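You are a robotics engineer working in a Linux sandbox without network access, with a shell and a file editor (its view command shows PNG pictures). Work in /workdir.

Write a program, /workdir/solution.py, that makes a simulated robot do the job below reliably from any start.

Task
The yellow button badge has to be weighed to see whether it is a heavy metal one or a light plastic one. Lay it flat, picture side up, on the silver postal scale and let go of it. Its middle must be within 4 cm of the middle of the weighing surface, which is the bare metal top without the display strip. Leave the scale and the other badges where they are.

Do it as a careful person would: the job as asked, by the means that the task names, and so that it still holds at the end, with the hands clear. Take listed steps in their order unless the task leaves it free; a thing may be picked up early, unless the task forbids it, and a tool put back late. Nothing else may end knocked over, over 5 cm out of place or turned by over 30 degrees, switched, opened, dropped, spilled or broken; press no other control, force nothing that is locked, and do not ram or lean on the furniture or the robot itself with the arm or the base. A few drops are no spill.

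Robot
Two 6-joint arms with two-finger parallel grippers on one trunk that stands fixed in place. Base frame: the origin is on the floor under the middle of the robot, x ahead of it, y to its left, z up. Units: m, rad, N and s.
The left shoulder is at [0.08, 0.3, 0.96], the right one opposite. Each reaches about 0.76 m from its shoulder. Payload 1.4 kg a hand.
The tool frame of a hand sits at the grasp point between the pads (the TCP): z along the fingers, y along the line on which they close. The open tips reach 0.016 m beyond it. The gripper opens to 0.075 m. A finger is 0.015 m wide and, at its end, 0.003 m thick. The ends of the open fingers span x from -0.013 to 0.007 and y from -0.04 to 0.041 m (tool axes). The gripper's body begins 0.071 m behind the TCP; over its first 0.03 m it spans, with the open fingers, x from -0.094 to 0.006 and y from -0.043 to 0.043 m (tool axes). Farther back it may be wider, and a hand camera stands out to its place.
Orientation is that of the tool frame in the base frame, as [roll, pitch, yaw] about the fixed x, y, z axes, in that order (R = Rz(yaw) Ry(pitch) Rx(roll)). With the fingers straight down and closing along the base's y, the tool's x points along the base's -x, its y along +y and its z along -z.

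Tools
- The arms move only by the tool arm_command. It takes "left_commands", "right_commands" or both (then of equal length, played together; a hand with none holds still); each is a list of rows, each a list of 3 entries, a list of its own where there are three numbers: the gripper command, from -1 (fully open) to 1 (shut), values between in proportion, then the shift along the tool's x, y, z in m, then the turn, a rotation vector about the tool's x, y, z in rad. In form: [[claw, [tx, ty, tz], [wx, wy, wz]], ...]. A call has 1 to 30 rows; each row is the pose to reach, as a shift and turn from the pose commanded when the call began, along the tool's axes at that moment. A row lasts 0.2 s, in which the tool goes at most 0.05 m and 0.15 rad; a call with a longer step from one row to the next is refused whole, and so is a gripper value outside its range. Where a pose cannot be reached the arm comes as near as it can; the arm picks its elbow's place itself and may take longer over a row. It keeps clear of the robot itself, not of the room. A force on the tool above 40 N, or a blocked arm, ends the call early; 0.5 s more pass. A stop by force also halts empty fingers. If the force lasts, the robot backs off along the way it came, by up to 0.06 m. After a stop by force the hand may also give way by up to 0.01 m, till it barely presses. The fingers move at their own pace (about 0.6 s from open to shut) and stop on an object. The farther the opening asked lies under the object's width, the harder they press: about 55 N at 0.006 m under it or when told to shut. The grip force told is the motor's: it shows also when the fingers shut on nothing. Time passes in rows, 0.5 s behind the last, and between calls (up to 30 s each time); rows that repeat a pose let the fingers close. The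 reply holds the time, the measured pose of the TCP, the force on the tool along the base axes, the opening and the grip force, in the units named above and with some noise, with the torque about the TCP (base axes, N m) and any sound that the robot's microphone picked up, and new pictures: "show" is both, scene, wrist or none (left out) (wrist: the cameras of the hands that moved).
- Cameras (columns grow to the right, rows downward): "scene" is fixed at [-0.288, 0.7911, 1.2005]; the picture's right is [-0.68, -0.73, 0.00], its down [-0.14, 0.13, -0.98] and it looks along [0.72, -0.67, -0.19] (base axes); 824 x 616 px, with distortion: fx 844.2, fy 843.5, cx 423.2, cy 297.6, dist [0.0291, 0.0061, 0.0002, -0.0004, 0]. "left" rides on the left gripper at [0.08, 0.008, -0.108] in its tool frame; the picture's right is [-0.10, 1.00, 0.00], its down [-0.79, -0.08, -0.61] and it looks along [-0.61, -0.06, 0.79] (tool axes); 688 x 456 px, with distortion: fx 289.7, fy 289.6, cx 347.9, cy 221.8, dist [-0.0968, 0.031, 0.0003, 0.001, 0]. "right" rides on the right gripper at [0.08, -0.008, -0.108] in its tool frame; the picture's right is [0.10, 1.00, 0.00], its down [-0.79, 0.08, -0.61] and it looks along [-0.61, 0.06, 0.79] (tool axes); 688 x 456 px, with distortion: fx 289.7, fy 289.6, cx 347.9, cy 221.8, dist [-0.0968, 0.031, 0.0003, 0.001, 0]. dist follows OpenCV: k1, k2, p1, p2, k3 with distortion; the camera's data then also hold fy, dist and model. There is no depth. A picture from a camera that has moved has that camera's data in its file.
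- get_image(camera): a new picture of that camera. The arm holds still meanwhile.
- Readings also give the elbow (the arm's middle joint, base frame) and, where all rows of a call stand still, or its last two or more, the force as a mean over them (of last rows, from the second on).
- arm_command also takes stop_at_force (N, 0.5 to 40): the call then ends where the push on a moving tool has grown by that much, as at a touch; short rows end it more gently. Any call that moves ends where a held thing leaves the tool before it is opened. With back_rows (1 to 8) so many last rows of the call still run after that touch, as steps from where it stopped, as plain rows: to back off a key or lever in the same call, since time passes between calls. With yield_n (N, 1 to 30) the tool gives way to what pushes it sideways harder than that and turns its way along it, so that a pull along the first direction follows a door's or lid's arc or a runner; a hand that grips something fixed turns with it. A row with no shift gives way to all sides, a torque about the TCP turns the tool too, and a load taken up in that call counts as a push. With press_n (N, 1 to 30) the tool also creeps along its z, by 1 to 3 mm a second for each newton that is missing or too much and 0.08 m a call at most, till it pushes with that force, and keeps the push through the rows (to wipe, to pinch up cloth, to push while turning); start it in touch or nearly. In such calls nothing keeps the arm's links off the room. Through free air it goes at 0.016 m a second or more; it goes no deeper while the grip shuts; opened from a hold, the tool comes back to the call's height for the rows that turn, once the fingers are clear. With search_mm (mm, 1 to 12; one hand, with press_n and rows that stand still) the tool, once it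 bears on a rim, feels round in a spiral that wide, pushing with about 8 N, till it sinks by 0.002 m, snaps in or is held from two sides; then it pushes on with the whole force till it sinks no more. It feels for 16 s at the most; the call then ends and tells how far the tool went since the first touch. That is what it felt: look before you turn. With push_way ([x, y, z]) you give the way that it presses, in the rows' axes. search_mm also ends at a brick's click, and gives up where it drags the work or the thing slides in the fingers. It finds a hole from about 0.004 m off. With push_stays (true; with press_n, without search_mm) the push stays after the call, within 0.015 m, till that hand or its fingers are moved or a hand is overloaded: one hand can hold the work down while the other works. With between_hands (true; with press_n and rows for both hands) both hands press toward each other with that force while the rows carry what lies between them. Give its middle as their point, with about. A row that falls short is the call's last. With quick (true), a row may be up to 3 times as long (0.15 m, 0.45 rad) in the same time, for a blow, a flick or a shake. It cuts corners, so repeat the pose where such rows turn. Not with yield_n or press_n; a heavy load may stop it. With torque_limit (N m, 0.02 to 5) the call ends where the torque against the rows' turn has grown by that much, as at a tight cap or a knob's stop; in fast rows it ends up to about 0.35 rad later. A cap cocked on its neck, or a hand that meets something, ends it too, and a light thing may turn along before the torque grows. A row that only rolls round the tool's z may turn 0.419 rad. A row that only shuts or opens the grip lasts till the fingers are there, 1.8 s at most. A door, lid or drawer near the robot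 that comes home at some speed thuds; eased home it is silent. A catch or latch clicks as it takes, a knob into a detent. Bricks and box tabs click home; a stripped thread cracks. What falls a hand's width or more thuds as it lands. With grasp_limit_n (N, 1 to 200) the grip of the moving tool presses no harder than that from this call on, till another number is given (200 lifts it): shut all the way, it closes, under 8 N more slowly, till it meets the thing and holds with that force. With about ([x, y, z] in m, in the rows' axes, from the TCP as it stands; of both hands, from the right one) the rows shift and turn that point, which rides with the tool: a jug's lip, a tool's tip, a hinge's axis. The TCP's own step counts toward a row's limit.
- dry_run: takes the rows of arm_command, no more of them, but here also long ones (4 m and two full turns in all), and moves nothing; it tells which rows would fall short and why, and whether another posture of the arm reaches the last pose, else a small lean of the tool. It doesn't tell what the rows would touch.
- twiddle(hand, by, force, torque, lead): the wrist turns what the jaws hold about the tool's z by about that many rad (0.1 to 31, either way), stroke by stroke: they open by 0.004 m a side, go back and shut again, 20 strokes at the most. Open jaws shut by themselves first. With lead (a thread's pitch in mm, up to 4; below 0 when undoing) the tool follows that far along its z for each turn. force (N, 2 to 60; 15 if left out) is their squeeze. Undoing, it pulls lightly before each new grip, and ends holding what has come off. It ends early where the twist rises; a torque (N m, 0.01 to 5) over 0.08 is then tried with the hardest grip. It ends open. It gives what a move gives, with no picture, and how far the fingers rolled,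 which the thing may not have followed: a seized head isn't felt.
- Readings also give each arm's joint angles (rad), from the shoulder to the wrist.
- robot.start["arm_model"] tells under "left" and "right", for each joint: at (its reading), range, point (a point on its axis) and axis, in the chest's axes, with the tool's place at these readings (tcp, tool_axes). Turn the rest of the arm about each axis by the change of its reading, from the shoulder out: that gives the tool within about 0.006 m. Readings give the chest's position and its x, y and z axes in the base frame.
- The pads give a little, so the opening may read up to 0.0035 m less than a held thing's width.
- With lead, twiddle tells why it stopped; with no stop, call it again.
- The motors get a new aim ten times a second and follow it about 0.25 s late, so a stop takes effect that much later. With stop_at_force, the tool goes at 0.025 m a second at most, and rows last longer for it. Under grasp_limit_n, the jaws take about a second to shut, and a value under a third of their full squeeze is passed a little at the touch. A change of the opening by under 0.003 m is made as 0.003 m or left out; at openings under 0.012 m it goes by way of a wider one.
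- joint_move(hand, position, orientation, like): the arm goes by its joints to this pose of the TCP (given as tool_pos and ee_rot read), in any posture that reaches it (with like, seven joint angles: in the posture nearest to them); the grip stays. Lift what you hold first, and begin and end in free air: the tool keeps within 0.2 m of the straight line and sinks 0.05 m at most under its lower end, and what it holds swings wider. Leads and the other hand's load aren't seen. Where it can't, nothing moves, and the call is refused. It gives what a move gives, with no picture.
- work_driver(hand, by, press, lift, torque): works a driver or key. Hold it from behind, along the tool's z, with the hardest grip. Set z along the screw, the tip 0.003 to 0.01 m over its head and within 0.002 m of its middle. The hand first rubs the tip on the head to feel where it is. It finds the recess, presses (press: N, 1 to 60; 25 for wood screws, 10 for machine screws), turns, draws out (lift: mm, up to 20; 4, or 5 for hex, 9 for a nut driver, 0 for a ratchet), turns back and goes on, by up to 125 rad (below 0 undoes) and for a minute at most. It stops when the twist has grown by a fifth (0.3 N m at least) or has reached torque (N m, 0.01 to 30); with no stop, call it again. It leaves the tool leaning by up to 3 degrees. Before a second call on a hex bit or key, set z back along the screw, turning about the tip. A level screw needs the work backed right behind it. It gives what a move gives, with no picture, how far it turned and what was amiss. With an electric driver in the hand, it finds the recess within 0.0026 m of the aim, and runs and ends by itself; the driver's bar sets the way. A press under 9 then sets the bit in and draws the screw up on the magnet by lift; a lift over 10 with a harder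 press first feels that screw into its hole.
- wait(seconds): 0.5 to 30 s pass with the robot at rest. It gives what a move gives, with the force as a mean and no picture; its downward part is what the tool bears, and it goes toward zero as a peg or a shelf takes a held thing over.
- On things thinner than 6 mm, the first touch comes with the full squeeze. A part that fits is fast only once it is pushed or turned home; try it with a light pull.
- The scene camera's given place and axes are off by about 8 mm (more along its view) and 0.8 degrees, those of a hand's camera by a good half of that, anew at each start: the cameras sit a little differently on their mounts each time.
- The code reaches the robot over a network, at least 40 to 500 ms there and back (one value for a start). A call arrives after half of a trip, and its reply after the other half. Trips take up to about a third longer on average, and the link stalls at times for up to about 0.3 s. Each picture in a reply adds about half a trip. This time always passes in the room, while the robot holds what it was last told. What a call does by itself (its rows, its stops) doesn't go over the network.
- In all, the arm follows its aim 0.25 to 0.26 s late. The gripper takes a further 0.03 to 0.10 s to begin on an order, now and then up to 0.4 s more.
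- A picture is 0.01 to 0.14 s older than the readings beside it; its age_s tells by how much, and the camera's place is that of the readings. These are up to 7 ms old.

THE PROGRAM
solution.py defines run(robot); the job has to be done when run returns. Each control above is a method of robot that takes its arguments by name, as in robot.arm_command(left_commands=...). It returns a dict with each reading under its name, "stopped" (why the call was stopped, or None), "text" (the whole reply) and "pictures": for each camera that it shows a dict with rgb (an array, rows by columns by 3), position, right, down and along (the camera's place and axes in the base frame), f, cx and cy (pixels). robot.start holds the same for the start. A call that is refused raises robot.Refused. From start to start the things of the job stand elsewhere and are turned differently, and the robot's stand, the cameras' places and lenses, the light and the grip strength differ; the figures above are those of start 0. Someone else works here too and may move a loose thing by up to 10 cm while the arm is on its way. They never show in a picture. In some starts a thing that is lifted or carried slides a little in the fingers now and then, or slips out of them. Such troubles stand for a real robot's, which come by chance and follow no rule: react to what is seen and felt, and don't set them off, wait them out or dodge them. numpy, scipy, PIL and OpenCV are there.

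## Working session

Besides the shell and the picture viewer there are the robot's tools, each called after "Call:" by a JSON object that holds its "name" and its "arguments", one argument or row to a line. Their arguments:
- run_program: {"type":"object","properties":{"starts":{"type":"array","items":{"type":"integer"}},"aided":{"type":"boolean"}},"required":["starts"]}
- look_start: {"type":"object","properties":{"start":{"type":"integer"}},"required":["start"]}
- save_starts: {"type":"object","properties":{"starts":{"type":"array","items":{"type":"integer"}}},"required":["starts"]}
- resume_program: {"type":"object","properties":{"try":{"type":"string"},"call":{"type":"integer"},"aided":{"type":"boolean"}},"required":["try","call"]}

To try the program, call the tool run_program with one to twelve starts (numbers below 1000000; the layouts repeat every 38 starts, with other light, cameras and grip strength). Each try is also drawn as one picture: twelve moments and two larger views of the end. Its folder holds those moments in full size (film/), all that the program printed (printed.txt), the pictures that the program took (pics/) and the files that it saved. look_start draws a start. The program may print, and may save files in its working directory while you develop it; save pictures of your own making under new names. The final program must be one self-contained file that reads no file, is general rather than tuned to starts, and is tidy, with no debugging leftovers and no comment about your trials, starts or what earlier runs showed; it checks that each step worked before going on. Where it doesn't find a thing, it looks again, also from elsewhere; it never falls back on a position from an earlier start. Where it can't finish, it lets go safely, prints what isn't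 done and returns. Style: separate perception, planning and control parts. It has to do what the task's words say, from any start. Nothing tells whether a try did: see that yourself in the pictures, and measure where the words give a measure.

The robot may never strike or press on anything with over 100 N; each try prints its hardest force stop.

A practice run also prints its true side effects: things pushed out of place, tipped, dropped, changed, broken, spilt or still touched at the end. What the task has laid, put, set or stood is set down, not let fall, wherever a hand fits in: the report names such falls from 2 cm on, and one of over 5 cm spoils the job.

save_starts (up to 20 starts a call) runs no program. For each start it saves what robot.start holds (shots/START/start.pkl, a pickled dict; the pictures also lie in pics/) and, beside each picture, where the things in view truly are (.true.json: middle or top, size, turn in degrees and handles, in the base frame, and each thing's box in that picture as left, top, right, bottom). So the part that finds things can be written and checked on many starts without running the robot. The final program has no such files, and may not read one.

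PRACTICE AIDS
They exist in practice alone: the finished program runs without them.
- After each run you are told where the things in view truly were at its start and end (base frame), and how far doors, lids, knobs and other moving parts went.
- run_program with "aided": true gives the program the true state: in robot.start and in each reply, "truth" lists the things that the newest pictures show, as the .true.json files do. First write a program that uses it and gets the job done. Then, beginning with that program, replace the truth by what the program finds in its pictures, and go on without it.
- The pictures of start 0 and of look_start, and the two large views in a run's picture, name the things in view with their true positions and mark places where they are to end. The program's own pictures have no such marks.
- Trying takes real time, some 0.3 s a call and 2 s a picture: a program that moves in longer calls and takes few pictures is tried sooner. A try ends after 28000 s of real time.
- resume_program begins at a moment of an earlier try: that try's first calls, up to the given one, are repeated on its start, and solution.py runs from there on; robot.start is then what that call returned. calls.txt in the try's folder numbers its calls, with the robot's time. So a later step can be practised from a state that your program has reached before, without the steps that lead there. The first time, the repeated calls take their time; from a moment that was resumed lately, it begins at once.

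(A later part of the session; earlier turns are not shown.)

```bash
cd /workdir && cat src/a_base.py src/b_camera.py src/c_badge.py
```

```text
"""Lay the yellow button badge on the postal scale.

Perception turns the hand cameras' pictures into a map of the bench, planning
chooses hands, postures and paths in that map, control moves the arms, and the
job at the end strings checked steps together until the badge lies on the scale.
"""
from dataclasses import dataclass
from itertools import combinations, product

import cv2
import numpy as np
from scipy import ndimage
from scipy.optimize import least_squares
from scipy.spatial.transform import Rotation

SIDES = ("left", "right")
UP = np.array([0.0, 0.0, 1.0])
DEG = np.pi / 180

# The things of the job; profiles are (radius, height) pairs.
BADGE_RADIUS = 0.019
BADGE_HEIGHT = 0.006
BADGE_PROFILE = [(0.019, 0.0), (0.019, 0.0024), (0.016, 0.0042), (0.012, 0.006)]
SCALE_SIZE = np.array([0.22, 0.17])
SCALE_HEIGHT = 0.018
SCALE_CORNER = 0.022
DISPLAY_OFFSET = 0.086
PAN_OFFSET = 0.018
STAMP_SIZE = np.array([0.028, 0.062])
STAMP_BASE_HEIGHT = 0.017
STAMP_PROFILE = [(0.0075, 0.026), (0.0078, 0.034), (0.0098, 0.042), (0.0125, 0.049), (0.0147, 0.056),
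                 (0.015, 0.063), (0.0132, 0.070), (0.009, 0.076), (0.003, 0.079)]

# The hand, in tool axes. TIP lies midway between the fingertip corners that
# meet a flat top first when the hand leans forward.
TIP = np.array([0.0065, 0.0, 0.0155])
TIP_HALF_THICKNESS = 0.0017
PAD_BELOW_TIP = 0.002
FULL_OPENING = 0.075
WRIST_RADIUS = 0.04


def unit(v):
    return v / np.linalg.norm(v, axis=-1, keepdims=True)


def turn(vector):
    """Rotation matrix of a rotation vector."""
    angle = np.sqrt(np.dot(vector, vector))
    if angle < 1e-12:
        return np.eye(3)
    x, y, z = np.asarray(vector) / angle
    cross = np.array([[0, -z, y], [z, 0, -x], [-y, x, 0]])
    return np.eye(3) + np.sin(angle) * cross + (1 - np.cos(angle)) * cross @ cross


def turn_vector(matrix):
    return Rotation.from_matrix(matrix).as_rotvec()


def bearing(angle):
    """Level unit vector at this angle from straight ahead; one for each, if there are several."""
    return np.array([np.cos(angle), np.sin(angle), 0.0 * angle]).T


def flat(v):
    return v * np.array([1.0, 1.0, 0.0])


def length(v):
    return np.linalg.norm(v, axis=-1)


@dataclass
class Pose:
    """A place and the three axes (as columns) that go with it."""
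    place: np.ndarray
    axes: np.ndarray

    def apply(self, points):
        return self.place + np.asarray(points) @ self.axes.T

    def shifted(self, by):
        return Pose(self.place + by, self.axes)

    @property
    def tip(self):
        return self.apply(TIP)


def at_tip(tip, axes):
    """The tool pose that has its fingertips at this place."""
    return Pose(tip - axes @ TIP, axes)


def tool_reading(reply, side):
    return Pose(np.array(reply[side + "_tool_pos"], float),
                Rotation.from_euler("xyz", reply[side + "_ee_rot"]).as_matrix())


# ---------------------------------------------------------------------------
# Perception: cameras
# ---------------------------------------------------------------------------

class View:
    """A picture with its lens and the best known pose of its camera."""

    def __init__(self, picture):
        self.rgb = np.asarray(picture["rgb"], np.uint8)
        self.matrix = np.array([[picture["f"], 0, picture["cx"]],
                                [0, picture.get("fy", picture["f"]), picture["cy"]], [0, 0, 1.0]])
        self.focal = float(picture["f"])
        self.lens = np.array(picture.get("dist", np.zeros(5)), float)
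        axes = np.column_stack([picture["right"], picture["down"], picture["along"]])
        self.pose = Pose(np.array(picture["position"], float), Rotation.from_matrix(axes).as_matrix())
        self.hidden = np.zeros(self.rgb.shape[:2], bool)
        # Green and blue relative to red, as logarithms, which shade leaves alone.
        log = np.log(cv2.GaussianBlur(self.rgb.astype(np.float32), (0, 0), 0.7) + 4)
        self.tint = log[..., 1:] - log[..., :1]

    def project(self, points):
        """Pixels of points in the base frame; far outside for those behind the lens."""
        local = (np.asarray(points) - self.pose.place) @ self.pose.axes
        depth = np.maximum(local[..., 2], 1e-3)
        x, y = np.clip(local[..., 0] / depth, -3, 3), np.clip(local[..., 1] / depth, -3, 3)
        k1, k2, p1, p2, k3 = self.lens
        r2 = x * x + y * y
        radial = 1 + r2 * (k1 + r2 * (k2 + r2 * k3))
        u = x * radial + 2 * p1 * x * y + p2 * (r2 + 2 * x * x)
        v = y * radial + 2 * p2 * x * y + p1 * (r2 + 2 * y * y)
        return np.stack([u, v], -1) * np.diag(self.matrix)[:2] + self.matrix[:2, 2]

    def local_rays(self, pixels):
        pixels = np.array(pixels, float).reshape(-1, 1, 2)
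        ideal = cv2.undistortPointsIter(pixels, self.matrix, self.lens, None, None, (3, 30, 1e-9))[:, 0]
        return unit(np.column_stack([ideal, np.ones(len(ideal))]))

    def rays(self, pixels):
        return self.local_rays(pixels) @ self.pose.axes.T

    def layer(self, image):
        """An image made ready for sampling: NaN where the camera's own hand is in the way."""
        layer = image.astype(np.float32)
        layer[self.hidden] = np.nan
        return layer

    def sample(self, layer, points):
        """Values of a layer at a two-dimensional array of points; NaN out of sight."""
        return cv2.remap(layer, np.float32(self.project(points)), None, cv2.INTER_LINEAR, borderValue=(np.nan,) * 4)


def finger_corners(sign, opening):
    """Corners of one finger, in tool axes."""
    corners = [(0.007, 0.0, 0.016), (0.007, 0.003, 0.016), (-0.003, 0.0, 0.016), (-0.003, 0.003, 0.016),
               (0.003, 0.0, -0.062), (0.003, 0.032, -0.062), (-0.055, 0.0, -0.045), (-0.055, 0.024, -0.045)]
    return np.array([(x, sign * (opening / 2 + y), z) for x, y, z in corners])


def hand_outline(view, tool, opening):
    """Mask of the pixels that the camera's own hand covers."""
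    body = [(0.004, y, z) for y in (-0.05, 0.05) for z in (-0.06, -0.12)]
    mask = np.zeros(view.rgb.shape[:2], np.uint8)
    for part in (finger_corners(1, opening), finger_corners(-1, opening), body):
        cv2.fillConvexPoly(mask, cv2.convexHull(view.project(tool.apply(part)).astype(np.int32)), 1)
    return cv2.dilate(mask, cv2.getStructuringElement(cv2.MORPH_ELLIPSE, (13, 13))) > 0


def edge_planes(view):
    """Normal (camera axes) and length of the plane through each straight edge of the room."""
    grey = cv2.cvtColor(view.rgb, cv2.COLOR_RGB2GRAY) / 255.0
    found = cv2.createLineSegmentDetector().detect(np.uint8(np.clip(306 * grey ** 0.6, 0, 255)))[0]
    if found is None:
        return np.zeros((0, 3)), np.zeros(0)
    start, end = found[:, 0, :2], found[:, 0, 2:]
    share = np.linspace(0, 1, 5)[:, None, None]
    along = start * share + end * (1 - share)
    near_hand = ndimage.binary_dilation(view.hidden, iterations=6)
    covered = ndimage.map_coordinates(near_hand, [along[..., 1], along[..., 0]], order=0, mode="nearest")
    normals = np.cross(view.local_rays(start), view.local_rays(end))
    keep = (covered.mean(0) < 0.7) & (np.linalg.norm(end - start, axis=1) > 14)
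    return unit(normals[keep]), np.linalg.norm(normals[keep], axis=1) * view.focal


def align_with_room(view, doubt):
    """Camera axes under which the room's edges run level, square and plumb.

    doubt is the expected error (rad) of the axes that the view has now.
    """
    normals, lengths = edge_planes(view)
    axes = view.pose.axes
    for width in np.geomspace(max(2 * doubt, 0.7 * DEG), 0.6 * DEG, 12):
        turned = normals @ axes.T
        nearest = np.abs(turned).argmin(1)
        miss = turned[np.arange(len(turned)), nearest]
        spread = np.hypot(width, 0.4 / lengths)
        weight = lengths / 15 * np.exp(-0.5 * (miss / spread) ** 2) / spread ** 2
        slope = np.cross(turned, np.eye(3)[nearest])
        strayed = turn_vector(axes @ view.pose.axes.T)
        step = np.linalg.solve((slope.T * weight) @ slope + np.eye(3) / doubt ** 2,
                               (slope.T * weight) @ miss + strayed / doubt ** 2)
        axes = turn(-step) @ axes
    return axes


def fingertip_outline(sign):
    """Points along the end of an open finger as its camera sees it, in tool axes."""
    corners = np.array([(0.0065, 0.0063, -0.002), (0.0065, 0.0031, 0.0155), (0.0065, 0.0003, 0.0155),
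                        (-0.0037, 0.0, 0.0155), (-0.0161, 0.0, 0.001)])
    counts = (16, 5, 6, 12)
    points = np.vstack([np.linspace(a, b, n, endpoint=False) for a, b, n in zip(corners, corners[1:], counts)])
    return (points + [0, FULL_OPENING / 2, 0]) * [1, sign, 1]


def find_outline(gradients, outline, reach):
    """Shift (pixels) that lays a dark thing's outline best on the summed gradients."""
    tangent = unit(np.gradient(outline, axis=0))
    outward = tangent[:, ::-1] * [1, -1]
    outward *= np.sign(np.sum(outward * (outline - outline.mean(0))))
    steps = np.linspace(-reach, reach, 81)
    shifts = np.stack(np.meshgrid(steps, steps), -1).reshape(-1, 2)
    found = cv2.remap(gradients, np.float32(shifts[:, None] + outline), None, cv2.INTER_CUBIC)
    return shifts[np.sum(found * outward, axis=(1, 2)).argmax()]


class HandEye:
    """Where a hand and its camera truly point, given what the motors read.

    The camera's seat on the hand comes from the open fingertips in its
    pictures, and the hand's twist against its reading from the room's edges.
    """

    def __init__(self, side, reply):
        self.side = side
        tool, camera = tool_reading(reply, side), View(reply["pictures"][side]).pose
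        self.given_seat = Pose(tool.axes.T @ (camera.place - tool.place), tool.axes.T @ camera.axes)
        self.seat = self.given_seat
        self.gradients = np.float32(0)
        self.twist = np.eye(3)
        self.twist_doubt = 2.5 * DEG
        self.calibrate_seat(reply)

    def true_pose(self, read):
        return Pose(read.place, read.axes @ self.twist)

    def read_pose(self, true):
        return Pose(true.place, true.axes @ self.twist.T)

    def view(self, reply):
        """The hand's picture in a reply, with its camera's pose corrected."""
        view, read = View(reply["pictures"][self.side]), tool_reading(reply, self.side)
        tool = self._seat_camera(view, read)
        view.hidden = hand_outline(view, tool, reply[self.side + "_grip_width"])
        self.twist = read.axes.T @ align_with_room(view, self.twist_doubt) @ self.seat.axes.T
        self.twist_doubt = 1.0 * DEG
        self._seat_camera(view, read)
        return view

    def _seat_camera(self, view, read):
        tool = self.true_pose(read)
        view.pose = Pose(tool.apply(self.seat.place), tool.axes @ self.seat.axes)
        return tool

    def calibrate_seat(self, reply):
        """Add a picture of the fully open fingers; over several, only the fingers' edges add up."""
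        if reply[self.side + "_grip_width"] < FULL_OPENING - 0.001:
            return
        view = View(reply["pictures"][self.side])
        red = np.log(cv2.GaussianBlur(view.rgb[..., 0].astype(np.float32), (0, 0), 0.8) + 10)
        gradients = np.dstack(np.gradient(red)[::-1])
        self.gradients = self.gradients + gradients / (np.linalg.norm(gradients, axis=2, keepdims=True) + 0.15)
        span = FULL_OPENING + 2 * TIP_HALF_THICKNESS
        view.pose = self.given_seat
        for reach in (20, 4):
            pixels = [view.project(TIP + [0, sign * span / 2, 0])
                      + find_outline(self.gradients, view.project(fingertip_outline(sign)), reach) for sign in (-1, 1)]
            rays = view.local_rays(pixels) @ self.given_seat.axes.T
            rays /= np.hypot(rays[:, 0], rays[:, 2])[:, None]
            across = rays[1] - rays[0]
            roll = np.cross(unit(across), [0, 1, 0])
            view.pose = Pose(TIP - turn(roll) @ rays.mean(0) * span / np.linalg.norm(across),
                             turn(roll) @ self.given_seat.axes)
            if np.linalg.norm(roll) > 2.5 * DEG or np.linalg.norm(view.pose.place - self.given_seat.place) > 0.025:
                return
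        self.seat = view.pose


# ---------------------------------------------------------------------------
# Perception: the badge
# ---------------------------------------------------------------------------

@dataclass
class Sighting:
    """A yellow disc in one picture, with the middle of its foot as its size puts it."""
    view: View
    foot: np.ndarray

    @property
    def ray(self):
        return unit(self.foot - self.view.pose.place)

    def miss(self, point):
        """The part of a point's offset from the sighting that lies across the line of sight."""
        offset = point - self.foot
        return offset - self.ray * (offset @ self.ray)

    def weight(self):
        """Inverse covariance of the foot: its bearing is known far better than its range."""
        distance = np.linalg.norm(self.foot - self.view.pose.place)
        along = np.outer(self.ray, self.ray)
        range_doubt = (0.003 + 0.15 * distance ** 2) / min(1.0, 2 * -self.ray[2]) ** 2
        return (np.eye(3) - along) / (0.0005 + 0.005 * distance) ** 2 + along / range_doubt ** 2


def badge_outline(view, foot):
    """Points (from the middle of its foot) on a lying badge's outline, with their normals in the picture."""
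    ring = np.array([bearing(a) for a in np.linspace(0, 2 * np.pi, 60, endpoint=False)])
    body = np.vstack([radius * ring + height * UP for radius, height in BADGE_PROFILE])
    pixels = view.project(foot + body)
    hull = cv2.convexHull(np.float32(pixels), returnPoints=False)[:, 0]
    normals = unit(np.roll(pixels[hull], -1, 0) - np.roll(pixels[hull], 1, 0))[:, ::-1] * [1, -1]
    normals *= np.sign(np.sum(normals * (pixels[hull] - pixels.mean(0))))
    return body[hull], normals


def yellow_edges(view, pixels, normals, reach):
    """How far outside each outline pixel the yellow ends; NaN where it shows no edge."""
    steps = np.arange(reach + 3, -reach - 1.01, -0.25)
    probes = np.float32(pixels[:, None] + steps[:, None] * normals[:, None])
    blue = cv2.remap(np.exp(view.tint[..., 1]), probes, None, cv2.INTER_LINEAR, borderValue=1)
    covered = cv2.remap(np.float32(view.hidden), probes, None, cv2.INTER_NEAREST, borderValue=1)[:, 8:].any(1)
    yellowness = 1 - blue / blue[:, :5].mean(1, keepdims=True)
    level = 0.45 * yellowness.max(1, keepdims=True)
    first = np.maximum((yellowness > level).argmax(1), 1)[:, None]
    before, after = (np.take_along_axis(yellowness, first + k, 1) for k in (-1, 0))
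    offset = steps[first] + 0.25 * (after - level) / np.maximum(after - before, 1e-6)
    return np.where((level[:, 0] > 0.1) & (first[:, 0] > 5) & ~covered, offset[:, 0], np.nan)


def fit_badge(view, foot):
    """Lay a badge's outline on the yellow in a picture.

    Returns the middle of its foot and the share of the outline that agrees.
    """
    match = 0.0
    for share in (0.35, 0.2, 0.1, 0.1):
        body, normals = badge_outline(view, foot)
        pixels = view.project(foot + body)
        offset = yellow_edges(view, pixels, normals, max(2.0, round(share * np.ptp(pixels, axis=0).min())))
        found = np.isfinite(offset)
        if found.sum() < 12:
            return foot, 0.0
        edges = (pixels + offset[:, None] * normals)[found]
        # The print and the sheen on the dome blur the far edge; the rim's foot is sharp.
        trust = np.where(body[found, 2] < BADGE_HEIGHT / 2, 1.0, 0.4)

        def misses(place):
            return trust * np.sum((view.project(place + body[found]) - edges) * normals[found], 1)

        fit = least_squares(misses, foot, loss="cauchy", f_scale=0.6, x_scale=0.001)
        foot, match = fit.x, np.sum(np.abs(fit.fun) < 1.0) / len(body)
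    return foot, match


def yellow_patches(view):
    """Pixels of each patch that is far yellower than wood."""
    yellow = (view.tint[..., 1] < -1.3) & (view.tint[..., 0] > -0.5) & ~view.hidden & (view.rgb[..., 0] > 30)
    count, labels = cv2.connectedComponents(cv2.morphologyEx(np.uint8(yellow), cv2.MORPH_CLOSE, np.ones((3, 3))))
    patches = [np.argwhere(labels == k)[:, ::-1] for k in range(1, count)]
    return [patch for patch in patches if len(patch) >= 25]


def sight_badges(view):
    """Every yellow disc of a badge's shape that lies flat in a picture."""
    sightings = []
    for patch in yellow_patches(view):
        rays = view.rays(patch)
        ray = unit(rays.mean(0))
        if ray[2] > -0.1:
            continue
        width = np.ptp(rays @ unit(np.cross(ray, UP)))
        foot, match = fit_badge(view, view.pose.place + ray * 2 * BADGE_RADIUS / width - BADGE_HEIGHT / 2 * UP)
        if match > 0.55:
            sightings.append(Sighting(view, foot))
    return sightings


def triangulate(sightings, height=0.0, height_doubt=np.inf):
    """The foot that suits these sightings best, and what is known of its height."""
    weights = [sighting.weight() for sighting in sightings] + [np.outer(UP, UP) / height_doubt ** 2]
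    feet = [sighting.foot for sighting in sightings] + [height * UP]
    return np.linalg.solve(sum(weights), sum(weight @ foot for weight, foot in zip(weights, feet)))


def agrees(sighting, foot):
    distance = np.linalg.norm(foot - sighting.view.pose.place)
    return np.linalg.norm(sighting.miss(foot)) < 0.018 and np.linalg.norm(sighting.foot - foot) < 0.17 * distance


def find_badge(views):
    """The sightings, from two pictures or more, of the yellow badge that is seen best."""
    sightings = [sighting for view in views for sighting in sight_badges(view)]
    best = []
    for pair in combinations(sightings, 2):
        foot = triangulate(pair)
        group = [sighting for sighting in sightings if agrees(sighting, foot)]
        if len({id(sighting.view) for sighting in group}) > max(len(best), 1) and on_map(foot):
            best = list({id(sighting.view): sighting for sighting in group}.values())
    return best


def sight_near(view, foot, within):
    """The badge in a picture, provided that it is still about where it was; else None."""
    distance = length(foot - view.pose.place)
    fitted, match = fit_badge(view, foot)
    found = sight_badges(view) + ([Sighting(view, fitted)] if match > 0.55 else [])
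    found = [s for s in found if length(s.miss(foot)) < within and length(s.foot - foot) < 0.25 * distance]
    return min(found, key=lambda sighting: length(sighting.miss(foot)), default=None)


def glimpsed(view, foot):
    """Whether yellow shows at a place, though a finger or a grazing view spoils its outline."""
    if any(length(sighting.foot - foot) < 0.13 for sighting in sight_badges(view)):
        return False
    middle = foot + BADGE_HEIGHT / 2 * UP - view.pose.place
    return any(length(np.cross(unit(view.rays(patch).mean(0)), middle)) < 0.7 * BADGE_RADIUS
               for patch in yellow_patches(view))
```

```bash
cd /workdir && cat src/d_bench.py src/e_plan.py
```

```text
# ---------------------------------------------------------------------------
# Perception: the bench
# ---------------------------------------------------------------------------

CELL = 0.004
MAP_CORNER = np.array([0.30, -0.50])
MAP_SHAPE = (150, 290)
MAP_LEVELS = 40


def map_points(height):
    """The middles of the map's cells, at one height."""
    x, y = np.indices(MAP_SHAPE) * CELL + MAP_CORNER[:, None, None]
    return np.dstack([x, y, np.full(MAP_SHAPE, height)])


def on_map(point):
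    cell = (point[:2] - MAP_CORNER) / CELL
    return bool(np.all(cell >= 0) and np.all(cell < MAP_SHAPE))


def slab_distance(pose, size, points, corner=0.0):
    """Level distance of points from a rectangle with round corners; below zero inside."""
    local = np.abs(((points - pose.place) @ pose.axes)[..., :2]) - size / 2 + corner
    return length(np.maximum(local, 0)) + np.minimum(local.max(-1), 0) - corner


class Layers:
    """A picture sorted by what differs from the bench's bare wood."""

    def __init__(self, view, top):
        tints = view.sample(view.layer(view.tint), map_points(top)).reshape(-1, 2)
        tints = tints[np.isfinite(tints[:, 0])]
        wood = np.median(tints[tints[:, 1] <= np.percentile(tints[:, 1], 60)], axis=0)
        self.view = view
        self.covered = view.layer(length((view.tint - wood) * [2, 1]) > 0.27)
        self.grey = view.layer((view.tint - wood)[..., 1] > 0.25)
        self.shade = view.layer(np.log(cv2.GaussianBlur(view.rgb[..., 1].astype(np.float32), (0, 0), 1.0) + 10))


def sample_all(pictures, name, points):
    """One layer of each picture at these points, masked where it is out of sight."""
    return np.ma.masked_invalid([p.view.sample(getattr(p, name), points) for p in pictures])


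def find_bench(pictures, top):
    """Mask of the map's cells behind the bench's front edge, which is where rows of bare wood begin."""
    bare_rows = (sample_all(pictures, "covered", map_points(top + BADGE_HEIGHT / 2)).mean(0) < 0.5).mean(1).filled(0)
    return np.indices(MAP_SHAPE)[0] >= (ndimage.minimum_filter1d(bare_rows, 5, origin=-2) > 0.6).argmax()


def find_scale(pictures, top, on_bench):
    """Pose of the middle of the scale's top, x toward its display; None if it isn't seen.

    It is a grey slab with, on each of its four sides, wood or the bench's edge.
    """
    points = map_points(top + SCALE_HEIGHT)
    grey = sample_all(pictures, "grey", points).mean(0)
    slab, ground = grey.filled(0), np.where(on_bench, (1 - grey).filled(0), 1)
    offsets = np.dstack([*(np.indices((81, 81)) - 40) * CELL, np.zeros((81, 81))])
    behind_edge = ndimage.minimum_filter1d(on_bench, 21, axis=0)

    def share(image, region):
        return cv2.filter2D(np.float32(image), -1, region / region.sum(), borderType=cv2.BORDER_CONSTANT)

    fits = []
    for angle in np.arange(-90, 90, 3) * DEG:
        pose = Pose(np.zeros(3), turn(angle * UP))
        distance = slab_distance(pose, SCALE_SIZE, offsets, SCALE_CORNER)
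        x, y = np.moveaxis((offsets @ pose.axes)[..., :2] / SCALE_SIZE, -1, 0)
        sides = [share(ground, (distance > 0) & (distance < 0.016) & side)
                 for side in (x > abs(y), -x > abs(y), y > abs(x), -y > abs(x))]
        inside = share(slab, (distance < 0) & (distance > -0.03))
        score = (inside + (np.mean(sides, 0) + np.min(sides, 0)) / 2 - 1) * behind_edge
        fits.append((score.max(), angle, np.unravel_index(score.argmax(), MAP_SHAPE)))
        debug.scores = np.maximum(debug.scores, score) if len(fits) > 1 else score
    score, angle, cell = max(fits)
    debug("scale", score, debug.scores[length(points - points[cell]) > 0.12].max())
    if score < 0.52:
        return None
    poses = [Pose(points[cell], turn((angle + flip) * UP)) for flip in (0, np.pi)]
    return max(poses, key=lambda pose: display_marks(pictures, pose))


def display_marks(pictures, scale):
    """How much fine pattern lies where a scale in this pose has its display and button."""
    along, across = np.meshgrid(np.linspace(-0.009, 0.009, 9), np.linspace(-0.068, 0.068, 60))
    shade = sample_all(pictures, "shade", scale.apply(np.dstack([DISPLAY_OFFSET + along, across, 0 * along])))
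    return np.ma.median(np.abs(np.diff(shade, axis=1)), axis=0).filled(0).sum()


def knob_outline_score(picture, feet):
    """How well the outline of a stamp's knob shows above each of these places."""
    view = picture.view
    radius, height = np.array(STAMP_PROFILE).T
    slope = unit(np.column_stack([np.gradient(height), -np.gradient(radius)]))
    widest = height[radius.argmax()]
    across = unit(np.cross(UP, feet - view.pose.place))
    upward = unit(np.cross(feet + widest * UP - view.pose.place, across))

    def step(point, way):
        return np.abs(view.sample(picture.shade, point + 0.002 * way) - view.sample(picture.shade, point - 0.002 * way))

    def flank(side):
        total = 0.0
        for r, h, (out, up) in zip(radius, height, slope):
            point = feet + min(h, widest) * UP + max(h - widest, 0) * upward + r * side
            over, along = step(point, out * side + up * upward), step(point, out * upward - up * side)
            total = total + (over - along) / (over + along + 0.04)
        return total / len(radius)

    left, right = flank(across), flank(-across)
    wood = 1 - np.mean([view.sample(picture.covered, feet + h * UP) for h in height[:-2]], axis=0)
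    return wood * (left + right + 2 * np.minimum(left, right)) / 4


def label_score(pictures, stamp):
    """How well a pale label shows on the near face of a stamp in this pose."""
    def grey(x, ys, z):
        points = stamp.apply([[(x, y, z) for y in ys]])
        return np.ma.filled(sample_all(pictures, "grey", points).mean(), 0)

    face = -STAMP_SIZE[0] / 2
    return grey(face, np.linspace(-0.022, 0.022, 12), 0.008) - grey(face - 0.012, np.linspace(-0.022, 0.022, 12), 0)


def find_stamps(pictures, top, allowed):
    """Foot pose and footprint of the wood-coloured rubber stamp, and of whatever looks nearly as much like it."""
    feet = map_points(top)
    scores = np.array([knob_outline_score(picture, feet) for picture in pictures])
    seen = np.isfinite(scores)
    outline = (ndimage.maximum_filter(np.nan_to_num(scores), (1, 2, 2)) * seen).sum(0) / np.maximum(seen.sum(0), 3)
    outline *= allowed
    peaks = np.argwhere((outline == ndimage.maximum_filter(outline, 9)) & (outline > max(0.05, outline.max() / 2)))
    fits = []
    for cell in map(tuple, peaks):
        poses = [Pose(feet[cell], turn(angle * UP)) for angle in np.arange(-75, 76, 7.5) * DEG]
        labels = [label_score(pictures, pose) for pose in poses]
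        footprint = STAMP_SIZE if max(labels) > 0.3 else np.full(2, STAMP_SIZE.max())
        fits.append((outline[cell] + 0.3 * max(labels), poses[np.argmax(labels)], footprint))
        debug("cand", feet[cell][:2], outline[cell], max(labels), end="")
    likeliest = max((score for score, _, _ in fits), default=0)
    return [(pose, footprint) for score, pose, footprint in fits if score > 0.7 * likeliest]


class Bench:
    """The bench top as the survey shows it: the badge, the scale and all that is in the way."""

    def __init__(self, pictures, top, on_bench, badge, scale):
        self.top, self.scale = top, scale
        self.badge = flat(badge) + self.surface(badge) * UP
        self.pan = scale.apply([-PAN_OFFSET, 0, 0])
        points = map_points(top + BADGE_HEIGHT / 2)
        covered = sample_all(pictures, "covered", points).mean(0)
        beside_scale = self.from_scale(points) > 0.012
        things = (covered > 0.45).filled(False) & on_bench & beside_scale & (length(flat(points - badge)) > 0.027)
        things = ndimage.binary_opening(things, np.ones((2, 2)))
        heights = np.maximum(self._hull_heights(pictures, things), self._stamp_heights(pictures, on_bench))
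        levels = np.arange(MAP_LEVELS) * CELL
        self.heights = heights
        self.room = ndimage.distance_transform_edt(heights[..., None] <= levels, sampling=CELL) - CELL / 2
        bare = on_bench & ~np.ma.getmaskarray(covered) & (heights == 0) & (self.from_scale(points) > 0)
        self.bare_around = ndimage.distance_transform_edt(np.pad(bare, 1), sampling=CELL)[1:-1, 1:-1]

    def _hull_heights(self, pictures, things):
        """A thing reaches no higher than where some picture shows wood behind it."""
        heights, standing = things * 2 * CELL, things
        for height in np.arange(4, MAP_LEVELS, 2) * CELL:
            covered = sample_all(pictures, "covered", map_points(self.top + height))
            standing = standing & (covered.min(0) > 0.5).filled(False)
            heights[standing] = height
        return heights

    def _stamp_heights(self, pictures, allowed):
        points, heights = map_points(self.top), np.zeros(MAP_SHAPE)
        radius, height = np.max(STAMP_PROFILE, axis=0)
        self.stamps = find_stamps(pictures, self.top, allowed & (self.from_scale(points) > 0))
        for pose, footprint in self.stamps:
            heights = np.maximum(heights, (slab_distance(pose, footprint, points) < CELL / 2) * STAMP_BASE_HEIGHT)
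            heights[length(points - pose.place) < radius + CELL] = height
        return heights

    def from_scale(self, points):
        return slab_distance(self.scale, SCALE_SIZE, points, SCALE_CORNER)

    def surface(self, point):
        """Height of what a thing at this place would lie on."""
        return self.scale.place[2] if self.from_scale(point) < 0 else self.top

    def clearance(self, points, with_scale=True):
        """Least distance of these points from the things on the bench."""
        points = np.reshape(points, (-1, 3))
        cells = (points - [*MAP_CORNER, self.top]) / CELL
        room = ndimage.map_coordinates(self.room, cells.T, order=1, mode="nearest")
        if with_scale:
            beside, above = self.from_scale(points), points[:, 2] - self.scale.place[2]
            room = np.minimum(room, np.hypot(np.maximum(beside, 0), np.maximum(above, 0)))
        return room.min()

    def bare_at(self, point):
        """How far bare wood reaches all round a place."""
        return ndimage.map_coordinates(self.bare_around, (point[:2, None] - MAP_CORNER[:, None]) / CELL, order=1)[0]

    def bare_spots(self, margin):
        """Places on bare wood with at least this much of it all round, and how much there is."""
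        spots, around = map_points(self.top)[::5, ::5], self.bare_around[::5, ::5]
        return spots[around >= margin], around[around >= margin]


def map_bench(views, top):
    """Map the bench from survey pictures; None unless both badge and scale are found.

    top is the bench's height if that is known; otherwise the badge shows it.
    """
    sightings = find_badge(views)
    if not sightings:
        return None
    badge = triangulate(sightings)
    for sighting in sightings:
        sighting.view.pose = sighting.view.pose.shifted(sighting.miss(badge))
    top = badge[2] if top is None else top
    pictures = [Layers(view, top) for view in views]
    on_bench = find_bench(pictures, top)
    scale = find_scale(pictures, top, on_bench)
    return None if scale is None else Bench(pictures, top, on_bench, badge, scale)



# ---------------------------------------------------------------------------
# Planning
# ---------------------------------------------------------------------------

GRASP_OPENING = 0.053
# The pads hold best with their lowest corners a little short of the badge's middle.
GRASP_SHORT = 0.002
CARRY_HEIGHT = 0.030
TRAVEL_HEIGHT = 0.11
LEAST_CLEARANCE = 0.005
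LEAST_REACH = 0.004
AMPLE_REACH = 0.018
NUDGE_GAP = 0.003


def hand_axes(heading, lean, roll=0.0):
    """Fingers leaning from plumb toward a heading; without roll they close along a level line."""
    return turn(heading * UP) @ turn([0, -lean, 0]) @ np.diag([-1.0, 1.0, -1.0]) @ turn(roll * UP)


def line(start, end, step, swing=0.1):
    """Poses after start, up to end, whose fingertips run straight."""
    spin, way = turn_vector(end.axes @ start.axes.T), end.tip - start.tip
    count = int(np.ceil(max(length(way) / step, length(spin) / swing, 1e-6)))
    return [at_tip(start.tip + way * k / count, turn(spin * k / count) @ start.axes) for k in range(1, count + 1)]


def finger_points(opening, depths):
    """Points round both fingers at these places along them, in tool axes."""
    points = []
    for z in depths:
        front, back, outer = (np.interp(-z, [-0.016, 0.0, 0.062], values) for values in
                              ([-0.004, -0.017, -0.075], [0.007, 0.007, 0.004], [0.003, 0.0065, 0.031]))
        points += [(x, sign * (opening / 2 + y), z)
                   for x in np.linspace(front, back, 4) for y in (0, outer) for sign in (-1, 1)]
    return np.array(points)


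@dataclass
class Posture:
    """The stretch left in an arm, its wrist's bend and roll, and points along the middle of wrist and forearm."""
    stretch: float
    bend: float
    roll: float
    spine: np.ndarray


class ArmModel:
    """What an arm can reach and how much room its hand takes."""

    def __init__(self, start, eye):
        model, chest = start["arm_model"][eye.side], np.array(start["chest position"])
        base, shoulder, _, elbow, pitch, yaw, roll = np.array(model["point"]) + chest
        tool = Pose(np.array(model["tcp"]) + chest, np.array(model["tool_axes"]).T)
        wrist = roll + tool.axes[:, 2] * ((yaw - roll) @ tool.axes[:, 2])
        self.eye, self.base = eye, flat(base)
        self.shoulder = np.array([length(flat(shoulder - base)), shoulder[2]])
        self.upper, self.fore, self.link = length(elbow - shoulder), length(pitch - elbow), length(wrist - pitch)
        self.wrist = (wrist - tool.place) @ tool.axes
        self.most_bend = self._posture(tool).bend + model["range"][4][1] - model["at"][4]
        self.most_roll = model["range"][6][1]

    def _posture(self, read):
        """How the arm stands at a pose as the motors read it."""
        wrist = read.apply(self.wrist)
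        outward = unit(flat(wrist - self.base))
        pitch = np.arctan2(read.axes[2, 2], read.axes[:, 2] @ outward)
        span = np.array([(wrist - self.base) @ outward, wrist[2]]) - self.link * bearing(pitch)[:2] - self.shoulder
        cosine = (span @ span + self.fore ** 2 - self.upper ** 2) / (2 * self.fore * length(span))
        forearm = np.arctan2(span[1], span[0]) - np.arccos(np.clip(cosine, -1, 1))
        link, fore, across = bearing(np.array([pitch, forearm, pitch - np.pi / 2]))[:, :2] @ [outward, UP]
        spine = wrist - np.array([(0, 0), (self.link / 2, 0), (self.link, 0), (self.link, 0.05)]) @ [link, fore]
        return Posture(self.upper + self.fore - length(span), forearm - pitch,
                       np.arccos(np.clip(read.axes[:, 0] @ across, -1, 1)), spine)

    def spare_reach(self, pose):
        """Margin to the arm's limits in metres, counting ten degrees of wrist as about 2 cm."""
        posture = self._posture(self.eye.read_pose(pose))
        return min(posture.stretch, 0.12 * (self.most_bend - posture.bend), 0.12 * (self.most_roll - posture.roll))

    def spine(self, pose):
        return self._posture(self.eye.read_pose(pose)).spine

    def heading_to(self, point):
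        return np.arctan2(point[1] - self.base[1], point[0] - self.base[0])

    def eased(self, pose, most):
        """A pose leaned outward as far as it takes to be in reach, by so many degrees at most."""
        pivot, poses = np.cross(bearing(self.heading_to(pose.tip)), UP), []
        for extra in range(most + 1):
            poses.append(at_tip(pose.tip, turn(pivot * extra * DEG) @ pose.axes))
            if self.spare_reach(poses[-1]) > 0.005:
                break
        return max(poses, key=self.spare_reach)

    def bulk(self, opening):
        """Points on the fingers, the gripper's body and the camera, in tool axes."""
        points = list(finger_points(opening, (0.016, 0.008, 0.0, -0.01, -0.02, -0.034, -0.048, -0.062)))
        for z, half in ((-0.068, 0.043), (-0.085, 0.043), (-0.105, 0.043), (-0.135, 0.036), (-0.17, 0.036)):
            points += [(x, y, z) for x in np.linspace(-0.094, 0.006, 5) for y in np.linspace(-half, half, 5)]
        camera = self.eye.given_seat
        points += list(camera.apply(0.012 * (np.indices((2, 2, 2)).reshape(3, -1).T * 2 - 1)))
        points += list(np.linspace([0, 0, -0.12], camera.place, 6) + [0, 0, 0.008])
        return np.array(points)


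@dataclass
class Stance:
    """A way to stand the fingertips on a spot."""
    pose: Pose
    lean: float
    merit: float


@dataclass
class Carry:
    """Pick the badge up at a pose, take it along a low path and set it down."""
    side: str
    pose: Pose
    path: list
    release: Pose
    merit: float


@dataclass
class Nudge:
    """Stand a shut hand behind the badge and push it a short way over the bench."""
    side: str
    pose: Pose
    way: np.ndarray
    merit: float


def worth(clearance, reach):
    """Merit of the margins to things and to the arm's limits, each counted up to what is ample."""
    return (np.interp(clearance, [0, 0.01, 0.025], [-0.6, 0.6, 1.0])
            + np.interp(reach, [0, 0.01, AMPLE_REACH], [-0.6, 0.2, 0.4]))


def best(options):
    return max((option for option in options if option is not None), key=lambda option: option.merit, default=None)


class Planner:
    """Chooses the next move of the badge: onto the pan, or to where a hand can take it there from."""

    def __init__(self, bench, arms, tried):
        self.bench, self.arms, self.tried = bench, arms, tried
        self.open_bulks, self.shut_bulks = ({side: arm.bulk(opening) for side, arm in arms.items()}
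                                            for opening in (GRASP_OPENING, 0.0))
        self.fingertips = finger_points(0.0, np.arange(0.016, -0.01, -0.002)) - TIP
        self.known_stances = {}

    def next_move(self):
        badge = self.bench.badge
        move = self.delivery(badge)
        if move is None or move.merit < 0.8:
            move = best([move, self.relay(badge)])
        if move is None or move.merit < 0.4:
            move = self.nudge(badge) or move
        return move

    def mistrust(self, pose):
        """Loss of merit for a pose that is much like ones that have left the badge where it is."""
        return sum(0.3 for other in self.tried if length(flat(other.tip - pose.tip)) < 0.015
                   and length(turn_vector(other.axes.T @ pose.axes)) < 14 * DEG)

    def delivery(self, spot):
        """The best carry from a spot to the pan, aiming a little short if its middle is hard to reach."""
        options = []
        for side, arm in self.arms.items():
            for short in (0.0, 0.008, 0.016):
                carry = self.carry(side, spot, self.bench.pan - short * bearing(arm.heading_to(self.bench.pan)))
                if carry is not None:
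                    carry.merit -= 15 * short
                    options.append(carry)
        return best(options)

    def relay(self, badge):
        """The best carry to bare wood from where a second carry reaches the pan."""
        spots, around = self.bench.bare_spots(0.05)
        pan = self.bench.pan
        arm = min(self.arms.values(), key=lambda a: length(pan - a.base))
        cost = (length(spots - badge) + length(spots - pan) - 3 * np.minimum(around, 0.08)
                + 3 * np.maximum(length(flat(spots) - arm.base) - 0.56, 0))
        options = []
        for spot in spread(spots[np.argsort(cost)], 12):
            first, second = best(self.carry(side, badge, spot) for side in self.arms), self.delivery(spot)
            if first and second:
                first.merit = min(first.merit, second.merit) + 0.2 * max(first.merit, second.merit) - 0.3
                options.append(first)
        return best(options)

    def nudge(self, badge):
        """The best short push toward places where the badge is easier to grasp."""
        spots, _ = self.bench.bare_spots(0.03)
        goals = []
        for spot in spots[np.argsort(length(spots - badge))][:150]:
            stance = best(stance for side in self.arms for stance in self.stances(side, spot))
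            if stance and stance.merit > 0.4:
                goals.append((spot, stance.merit))
            if len(goals) == 20:
                break

        def promise(place):
            return max((min(merit, 1.0) - 25 * length(spot - place) for spot, merit in goals), default=0)

        ways = [far * way for far in (0.025, 0.045) for way in bearing(np.arange(24) * np.pi / 12)]
        gains = [(promise(badge + way) - promise(badge), way) for way in ways if self.free_slide(badge, way)]
        options = []
        for gain, way in sorted(gains, key=lambda pair: -pair[0]):
            push = best(self.push(side, badge, way) for side in self.arms) if gain > 0.05 else None
            if push:
                push.merit += gain + 10 * min(self.bench.bare_at(badge + way), 0.055)
                options.append(push)
            if len(options) == 8:
                break
        return best(options)

    def free_slide(self, badge, way):
        """Whether the badge can slide this way and veer a little without meeting anything."""
        room = [self.bench.clearance(badge + share * way + BADGE_HEIGHT / 2 * UP) for share in np.linspace(0, 1, 7)]
        return self.bench.bare_at(badge + way) > 0.028 and min(room[1:]) > min(0.03, room[0] - 0.001)

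    def behind(self, badge, direction, axes):
        """The pose in which shut fingers stand on the bench, about to push the badge through its middle."""
        points = self.fingertips @ axes.T
        lowest = points[:, 2].min()
        low = points[points[:, 2] < lowest + BADGE_HEIGHT - PAD_BELOW_TIP]
        contact = flat(low[np.argmax(low @ direction)])
        return at_tip(badge - (BADGE_RADIUS + NUDGE_GAP) * direction - contact - lowest * UP, axes)

    def push(self, side, badge, way):
        """The best way for one hand to push the badge; rolling the hand lets it lean, and reach, farther."""
        arm, direction, options = self.arms[side], unit(way), []
        for aside, roll in product(range(-75, 76, 15), (-90, -55, -30, 0, 30, 55, 90)):
            for lean in (24, 33, 42, 48, 54, 57, 60, 62, 64):
                axes = hand_axes(arm.heading_to(badge) + aside * DEG, lean * DEG, roll * DEG)
                pose = self.behind(badge, direction, axes)
                poses = [pose.shifted(share * (way + NUDGE_GAP * direction)) for share in (0, 0.5, 1)]
                reach = min(arm.spare_reach(poses[0]), arm.spare_reach(poses[-1]))
                clearance = min(self.room(side, self.shut_bulks, p) for p in poses) if reach > 0 else 0.0
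                if clearance > LEAST_CLEARANCE:
                    merit = worth(clearance, reach) - (abs(aside) + abs(roll)) / 300 - lean / 100 - self.mistrust(pose)
                    options.append(Nudge(side, pose, way, merit))
                if reach > AMPLE_REACH:
                    break
        return best(options)

    def room(self, side, bulks, pose):
        """Clearance of a hand and its wrist at a pose; all but the fingers must also clear the bench."""
        points = pose.apply(bulks[side])
        floor = self.bench.surface(pose.tip)
        body = points[bulks[side][:, 2] < -0.04]
        below = np.where(self.bench.from_scale(body) < 0.01, floor, self.bench.top)
        return min(self.bench.clearance(points, with_scale=floor == self.bench.top), 1.5 * np.min(body[:, 2] - below),
                   self.bench.clearance(self.arms[side].spine(pose)) - WRIST_RADIUS)

    def stances(self, side, spot):
        """The ways for one hand to grasp or release at a spot, best first."""
        key = side, tuple(spot)
        if key not in self.known_stances:
            arm, found = self.arms[side], []
            for aside, lean in product(range(-70, 71, 10), (18, 24, 30, 35, 39, 42, 45, 48, 51, 54, 57)):
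                heading = arm.heading_to(spot) + aside * DEG
                pose = at_tip(spot - GRASP_SHORT * bearing(heading), hand_axes(heading, lean * DEG))
                reach = min(arm.spare_reach(pose), arm.spare_reach(pose.shifted(0.025 * UP)))
                clearance = self.room(side, self.open_bulks, pose) if reach > LEAST_REACH else 0.0
                if clearance > LEAST_CLEARANCE:
                    merit = worth(clearance, reach) - abs(aside) / 200 - abs(lean - 28) / 100 - self.mistrust(pose)
                    found.append(Stance(pose, lean, merit))
            self.known_stances[key] = sorted(found, key=lambda stance: -stance.merit)
        return self.known_stances[key]

    def carry(self, side, origin, goal):
        """The best carry by one hand that leaves the badge about as level as it lay."""
        pairs = [(min(a.merit, b.merit) + 0.3 * max(a.merit, b.merit) - abs(a.lean - b.lean) / 50, a.pose, b.pose)
                 for a in self.stances(side, origin) for b in self.stances(side, goal) if abs(a.lean - b.lean) <= 12]
        pairs.sort(key=lambda pair: -pair[0])
        for merit, grasp, release in pairs[:5] + pairs[5:200:20]:
            path = self.low_path(side, grasp, release)
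            if path:
                return Carry(side, grasp, path, release, merit)
        return None

    def low_path(self, side, grasp, release):
        """Corners of a path just over the scale's height that keeps clear of taller things."""
        start, end = (at_tip(flat(pose.tip) + (self.bench.top + CARRY_HEIGHT) * UP, pose.axes)
                      for pose in (grasp, release))
        arm, bulk = self.arms[side], self.arms[side].bulk(2 * BADGE_RADIUS)
        rim = [BADGE_RADIUS * bearing(angle) for angle in np.arange(8) * np.pi / 4]

        def room(pose):
            return min(self.bench.clearance(np.vstack([pose.apply(bulk), pose.tip + rim]), with_scale=False),
                       self.bench.clearance(arm.spine(pose)) - WRIST_RADIUS)

        def sound(corners):
            for pose in (pose for a, b in zip(corners, corners[1:]) for pose in line(a, b, 0.012)):
                freed = min(room(start) + 0.25 * length(pose.tip - start.tip),
                            room(end) + 0.25 * length(pose.tip - end.tip), 0.025)
                if arm.spare_reach(pose) < LEAST_REACH / 2 or room(pose) < 0.8 * freed:
                    return False
            return True

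        detours = [at_tip(start.tip + far * bearing(angle), start.axes)
                   for far in (0.05, 0.09, 0.14, 0.2) for angle in np.arange(12) * np.pi / 6]
        detours.sort(key=lambda via: length(via.tip - start.tip) + length(via.tip - end.tip))
        return next(filter(sound, [[start, end]] + [[start, via, end] for via in detours]), None)


def spread(spots, count, apart=0.03):
    """The first few spots that lie apart from each other."""
    chosen = []
    for spot in spots:
        if all(length(spot - other) > apart for other in chosen):
            chosen.append(spot)
        if len(chosen) == count:
            break
    return chosen
```

```bash
cd /workdir && cat src/f_control.py src/z_dev.py
```

```text
# ---------------------------------------------------------------------------
# Control
# ---------------------------------------------------------------------------

GRIP_FORCE = 22.0
TOUCH_STEP = 0.004


class Setback(Exception):
    """A step did not work out, so the job has to look afresh."""


class Hand:
    """One arm, moved in true poses.

    Every call goes by the way from the measured pose to the goal, so that
    calling again takes up the sag and slack of the soft joints.
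    """

    def __init__(self, robot, side):
        self.robot, self.side, self.reply = robot, side, robot.start
        self.eye = HandEye(side, robot.start)
        self.arm = ArmModel(robot.start, self.eye)
        self.opening = FULL_OPENING

    @property
    def pose(self):
        return self.eye.true_pose(tool_reading(self.reply, self.side))

    @property
    def holds_badge(self):
        return self.opening == 0 and abs(self.reply[self.side + "_grip_width"] - 2 * BADGE_RADIUS) < 0.009

    def _send(self, poses, **options):
        read, claw = tool_reading(self.reply, self.side), 1 - 2 * self.opening / FULL_OPENING
        rows = [[claw, ((aim.place - read.place) @ read.axes).tolist(), turn_vector(read.axes.T @ aim.axes).tolist()]
                for aim in map(self.eye.read_pose, poses)]
        try:
            self.reply = self.robot.arm_command(**{self.side + "_commands": rows}, **options)
        except self.robot.Refused as refusal:
            raise Setback(f"a move was refused: {refusal}") from None
        if self.reply["stopped"]:
            raise Setback(self.reply["stopped"])

    def move(self, goal, step=0.01, within=0.02, tries=3, free_air=False):
        """Go straight to a pose, again if need be; tells whether the fingertips got there."""
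        for _ in range(tries):
            poses = line(self.pose, goal, step)[:28]
            poses = [self.arm.eased(pose, 30 if free_air else 3) for pose in poses]
            poses = [part for a, b in zip([self.pose] + poses, poses) for part in line(a, b, 0.035, 0.12)][:29]
            self._send(poses + poses[-1:])
            if length(self.pose.tip - goal.tip) < within:
                return True
        return False

    def rise(self, height):
        """Go straight up from a touch."""
        return self.move(self.pose.shifted((height - self.pose.tip[2]) * UP), 0.005, within=0.006, tries=5)

    def travel(self, goal, height):
        """Rise to a safe height, if not there yet, and go to a pose in free air."""
        rise = height - self.pose.tip[2]
        if rise > 0.02 and not self.move(self.pose.shifted(rise * UP), 0.015, free_air=True):
            raise Setback("the hand cannot rise")
        if not self.move(goal, 0.03, within=0.025, free_air=True):
            raise Setback("the hand does not get where it was sent")

    def set_opening(self, opening):
        self.opening = opening
        self._send([self.pose] * 3, grasp_limit_n=GRIP_FORCE)

    def touch_down(self, aim):
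        """Sink in small steps till the hand rests on something; tells whether that was at the aim's height.

        Friction halts the joints for a step or two in free air as well, so
        it takes more halts to believe in a touch that comes too early.
        """
        halts, trace = 0, []
        for _ in range(25):
            height = self.pose.tip[2] - aim.tip[2]
            if halts >= (3 if height < 0.003 else 6):
                break
            self.move(aim.shifted((height - TOUCH_STEP) * UP), tries=1)
            halts = halts + 1 if self.pose.tip[2] - aim.tip[2] > height - 0.0008 else 0
            trace.append(self.pose.tip[2] - aim.tip[2])
        debug("touch", 1e3 * np.array(trace), 1e3 * (self.pose.tip - aim.tip)[:2], self.reply[self.side + "_force"])
        return abs(self.pose.tip[2] - aim.tip[2]) < 0.009

    def picture(self):
        self._send([self.pose], show="wrist")
        self.eye.calibrate_seat(self.reply)
        return self.reply

    def look(self):
        return self.eye.view(self.picture())


class Approach:
    """Brings a hand down to the badge, steered by its own camera."""

    def __init__(self, hand, bench, pose):
        self.hand, self.bench = hand, bench
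        self.foot, self.offset, self.axes = bench.badge, pose.tip - bench.badge, pose.axes
        self.height = bench.badge[2], 0.005
        self.sightings = []

    def aim(self, above):
        return at_tip(self.foot + self.offset + above * UP, self.axes)

    def check_badge(self):
        """Look, and correct the badge's place; if it was moved, the plan no longer holds."""
        view = self.hand.look()
        sighting = sight_near(view, self.foot, 0.008 if self.sightings else 0.02)
        if sighting is not None:
            self.sightings.append(sighting)
            self.foot = triangulate(self.sightings, *self.height)
            debug("sight", 1e3 * (self.foot - self.bench.badge), "miss", 1e3 * length(sighting.miss(self.foot)))
        elif not (self.sightings and glimpsed(view, self.foot)):
            raise Setback("the badge is not where it was")
        else:
            debug("glimpsed")

    def hover(self, opening):
        hand, safe = self.hand, self.bench.top + TRAVEL_HEIGHT
        hand.travel(self.aim(safe - self.foot[2]).shifted(-0.09 * flat(self.axes[:, 2])), safe)
        self.check_badge()
        hand.set_opening(opening)
        hand.move(self.aim(safe - self.foot[2] - 0.01), within=0.008, free_air=True)
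        hand.move(self.aim(0.045), within=0.006, free_air=True)
        self.check_badge()

    def land(self):
        """From just over the badge, sink till the fingertips touch what it lies on."""
        hand = self.hand
        hand.move(self.aim(0.02), 0.005, within=0.004)
        self.check_badge()
        if not hand.move(self.aim(0.011), 0.003, within=0.002, tries=4) and \
                length(flat(hand.pose.tip - self.aim(0).tip)) > 0.005:
            raise Setback("the hand does not settle over the badge")
        if not hand.touch_down(self.aim(PAD_BELOW_TIP)):
            raise Setback("the fingers came down on something else")


def pick_up(hand, bench, grasp):
    """Take the badge by its rim; returns how far the hand's heights lie above the map's."""
    approach = Approach(hand, bench, grasp)
    approach.hover(GRASP_OPENING)
    for _ in range(3):
        approach.land()
        approach.height = hand.pose.tip[2] - PAD_BELOW_TIP, 0.001
        approach.check_badge()
        off = flat(approach.aim(0).tip - hand.pose.tip)
        debug("off", 1e3 * off @ hand_axes(np.arctan2(*grasp.axes[1::-1, 2]), 0) * [-1, 1, 0])
        if length(off) < 0.0045:
            break
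        hand.rise(hand.pose.tip[2] + 0.022)
    else:
        raise Setback("the fingers do not come down beside the badge")
    lift = hand.pose.tip[2] - grasp.tip[2]
    hand.set_opening(0.0)
    debug("width", hand.reply[hand.side + "_grip_width"] * 1e3)
    if not hand.holds_badge:
        raise Setback("the fingers missed the badge")
    return lift


def carry_along(hand, start, end, passed):
    """Carry the badge along a line in checked legs, noting those that are done.

    The first legs are short, because the hand bobs while its joints change direction.
    """
    poses, stride = line(start, end, 0.007, 0.05), 1
    while poses:
        pose, poses, stride = poses[:stride][-1], poses[stride:], min(stride + 1, 6)
        hand.move(pose, within=0.006)
        debug("leg", round(1e3 * (hand.pose.tip - pose.tip)[2]), end="")
        if not hand.holds_badge:
            raise Setback("the badge slipped from the fingers")
        if hand.pose.tip[2] < pose.tip[2] - 0.008 or length(flat(hand.pose.tip - pose.tip)) > 0.012:
            raise Setback("the hand strayed from its path")
        passed.append(pose)


def set_down(hand, release):
    """Lower the badge till it bears on what is under it, and only then let go."""
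    hand.move(release.shifted(0.008 * UP), 0.004, within=0.005)
    hand.touch_down(release)
    hand.set_opening(GRASP_OPENING + 0.004)


def carry_out(hand, bench, carry):
    """Do a carry; if it fails with the badge still in hand, put that back where it lay."""
    lift = pick_up(hand, bench, carry.pose) * UP
    origin, corners = hand.pose, [corner.shifted(lift) for corner in carry.path]
    passed = [origin.shifted((corners[0].tip[2] - origin.tip[2]) * UP)]
    try:
        if not hand.rise(corners[0].tip[2]):
            raise Setback("the badge does not come up")
        for start, end in zip(corners, corners[1:]):
            carry_along(hand, start, end, passed)
        set_down(hand, carry.release.shifted(lift))
    except Setback:
        if hand.holds_badge:
            for pose in reversed(passed):
                hand.move(pose, within=0.008)
            set_down(hand, origin)
        raise


def nudge_out(hand, bench, nudge):
    """Do a nudge, with the fingertips sliding lightly over the bench."""
    approach = Approach(hand, bench, nudge.pose)
    approach.hover(0.0)
    approach.land()
    start = at_tip(hand.pose.tip, nudge.pose.axes)
    way = nudge.way + NUDGE_GAP * unit(nudge.way) + flat(approach.aim(0).tip - start.tip)
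    for pose in line(start, start.shifted(way), 0.007):
        hand.move(pose, 0.004, tries=1)
        debug("p", 1e3 * (hand.pose.tip - pose.tip), end="")
        if length(hand.pose.tip - pose.tip) > 0.02:
            raise Setback("the badge does not slide")




import pickle as _pk
np.set_printoptions(precision=1,suppress=True,linewidth=170)
_OUT=[]; _LOG=[]
def debug(*a,end='\n'):
    _OUT.append(' '.join(f'{x:.2f}' if isinstance(x,(float,np.floating)) else str(x) for x in a)+(end or ' '))
def describe(m,arms):
    def st(p):
        a=p.axes[:,2]; h=np.arctan2(a[1],a[0])-arms[m.side].heading_to(p.tip); l=np.arccos(-a[2]); r=np.arcsin(p.axes[2,1]/np.sin(l))
        return f"({p.tip[0]:.3f},{p.tip[1]:.3f}) r{length(flat(p.tip)-arms[m.side].base):.3f} aside {h/DEG:.0f} lean {l/DEG:.0f} roll {r/DEG:.0f} spare {1e3*arms[m.side].spare_reach(p):.0f}"
    if isinstance(m,Carry): return f"CARRY {m.side} {m.merit:.2f} {st(m.pose)} -> {st(m.release)} corners {len(m.path)}"
    return f"NUDGE {m.side} {m.merit:.2f} {st(m.pose)} way {1e3*m.way}"
_print=print
def print(*a): debug(*a); _print(str(a[0])[:60])
class _Rob:
    def __init__(s,r): s.r=r; s.start=r.start; s.Refused=r.Refused; _LOG.append(r.start)
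    def arm_command(s,**k):
        o=s.r.arm_command(**k); o['args']=k; o['at']=len(_OUT); _LOG.append(o)
        if 'out of reach' in o['text']: debug(f'[short#{len(_LOG)-1}]',end='')
        if o['stopped']: debug(f'[stop#{len(_LOG)-1}]',end='')
        if 'show' in k: debug(f'#{len(_LOG)-1}',end='')
        for l in o['text'].split('\n'):
            if 'sound' in l or 'thud' in l or 'click' in l: debug('[',l,']')
        return o
_run=run
def run(robot):
    try: _run(_Rob(robot))
    finally:
        open('dbg.txt','w').write(''.join(_OUT)); _pk.dump(_LOG,open('log.pkl','wb'))
```

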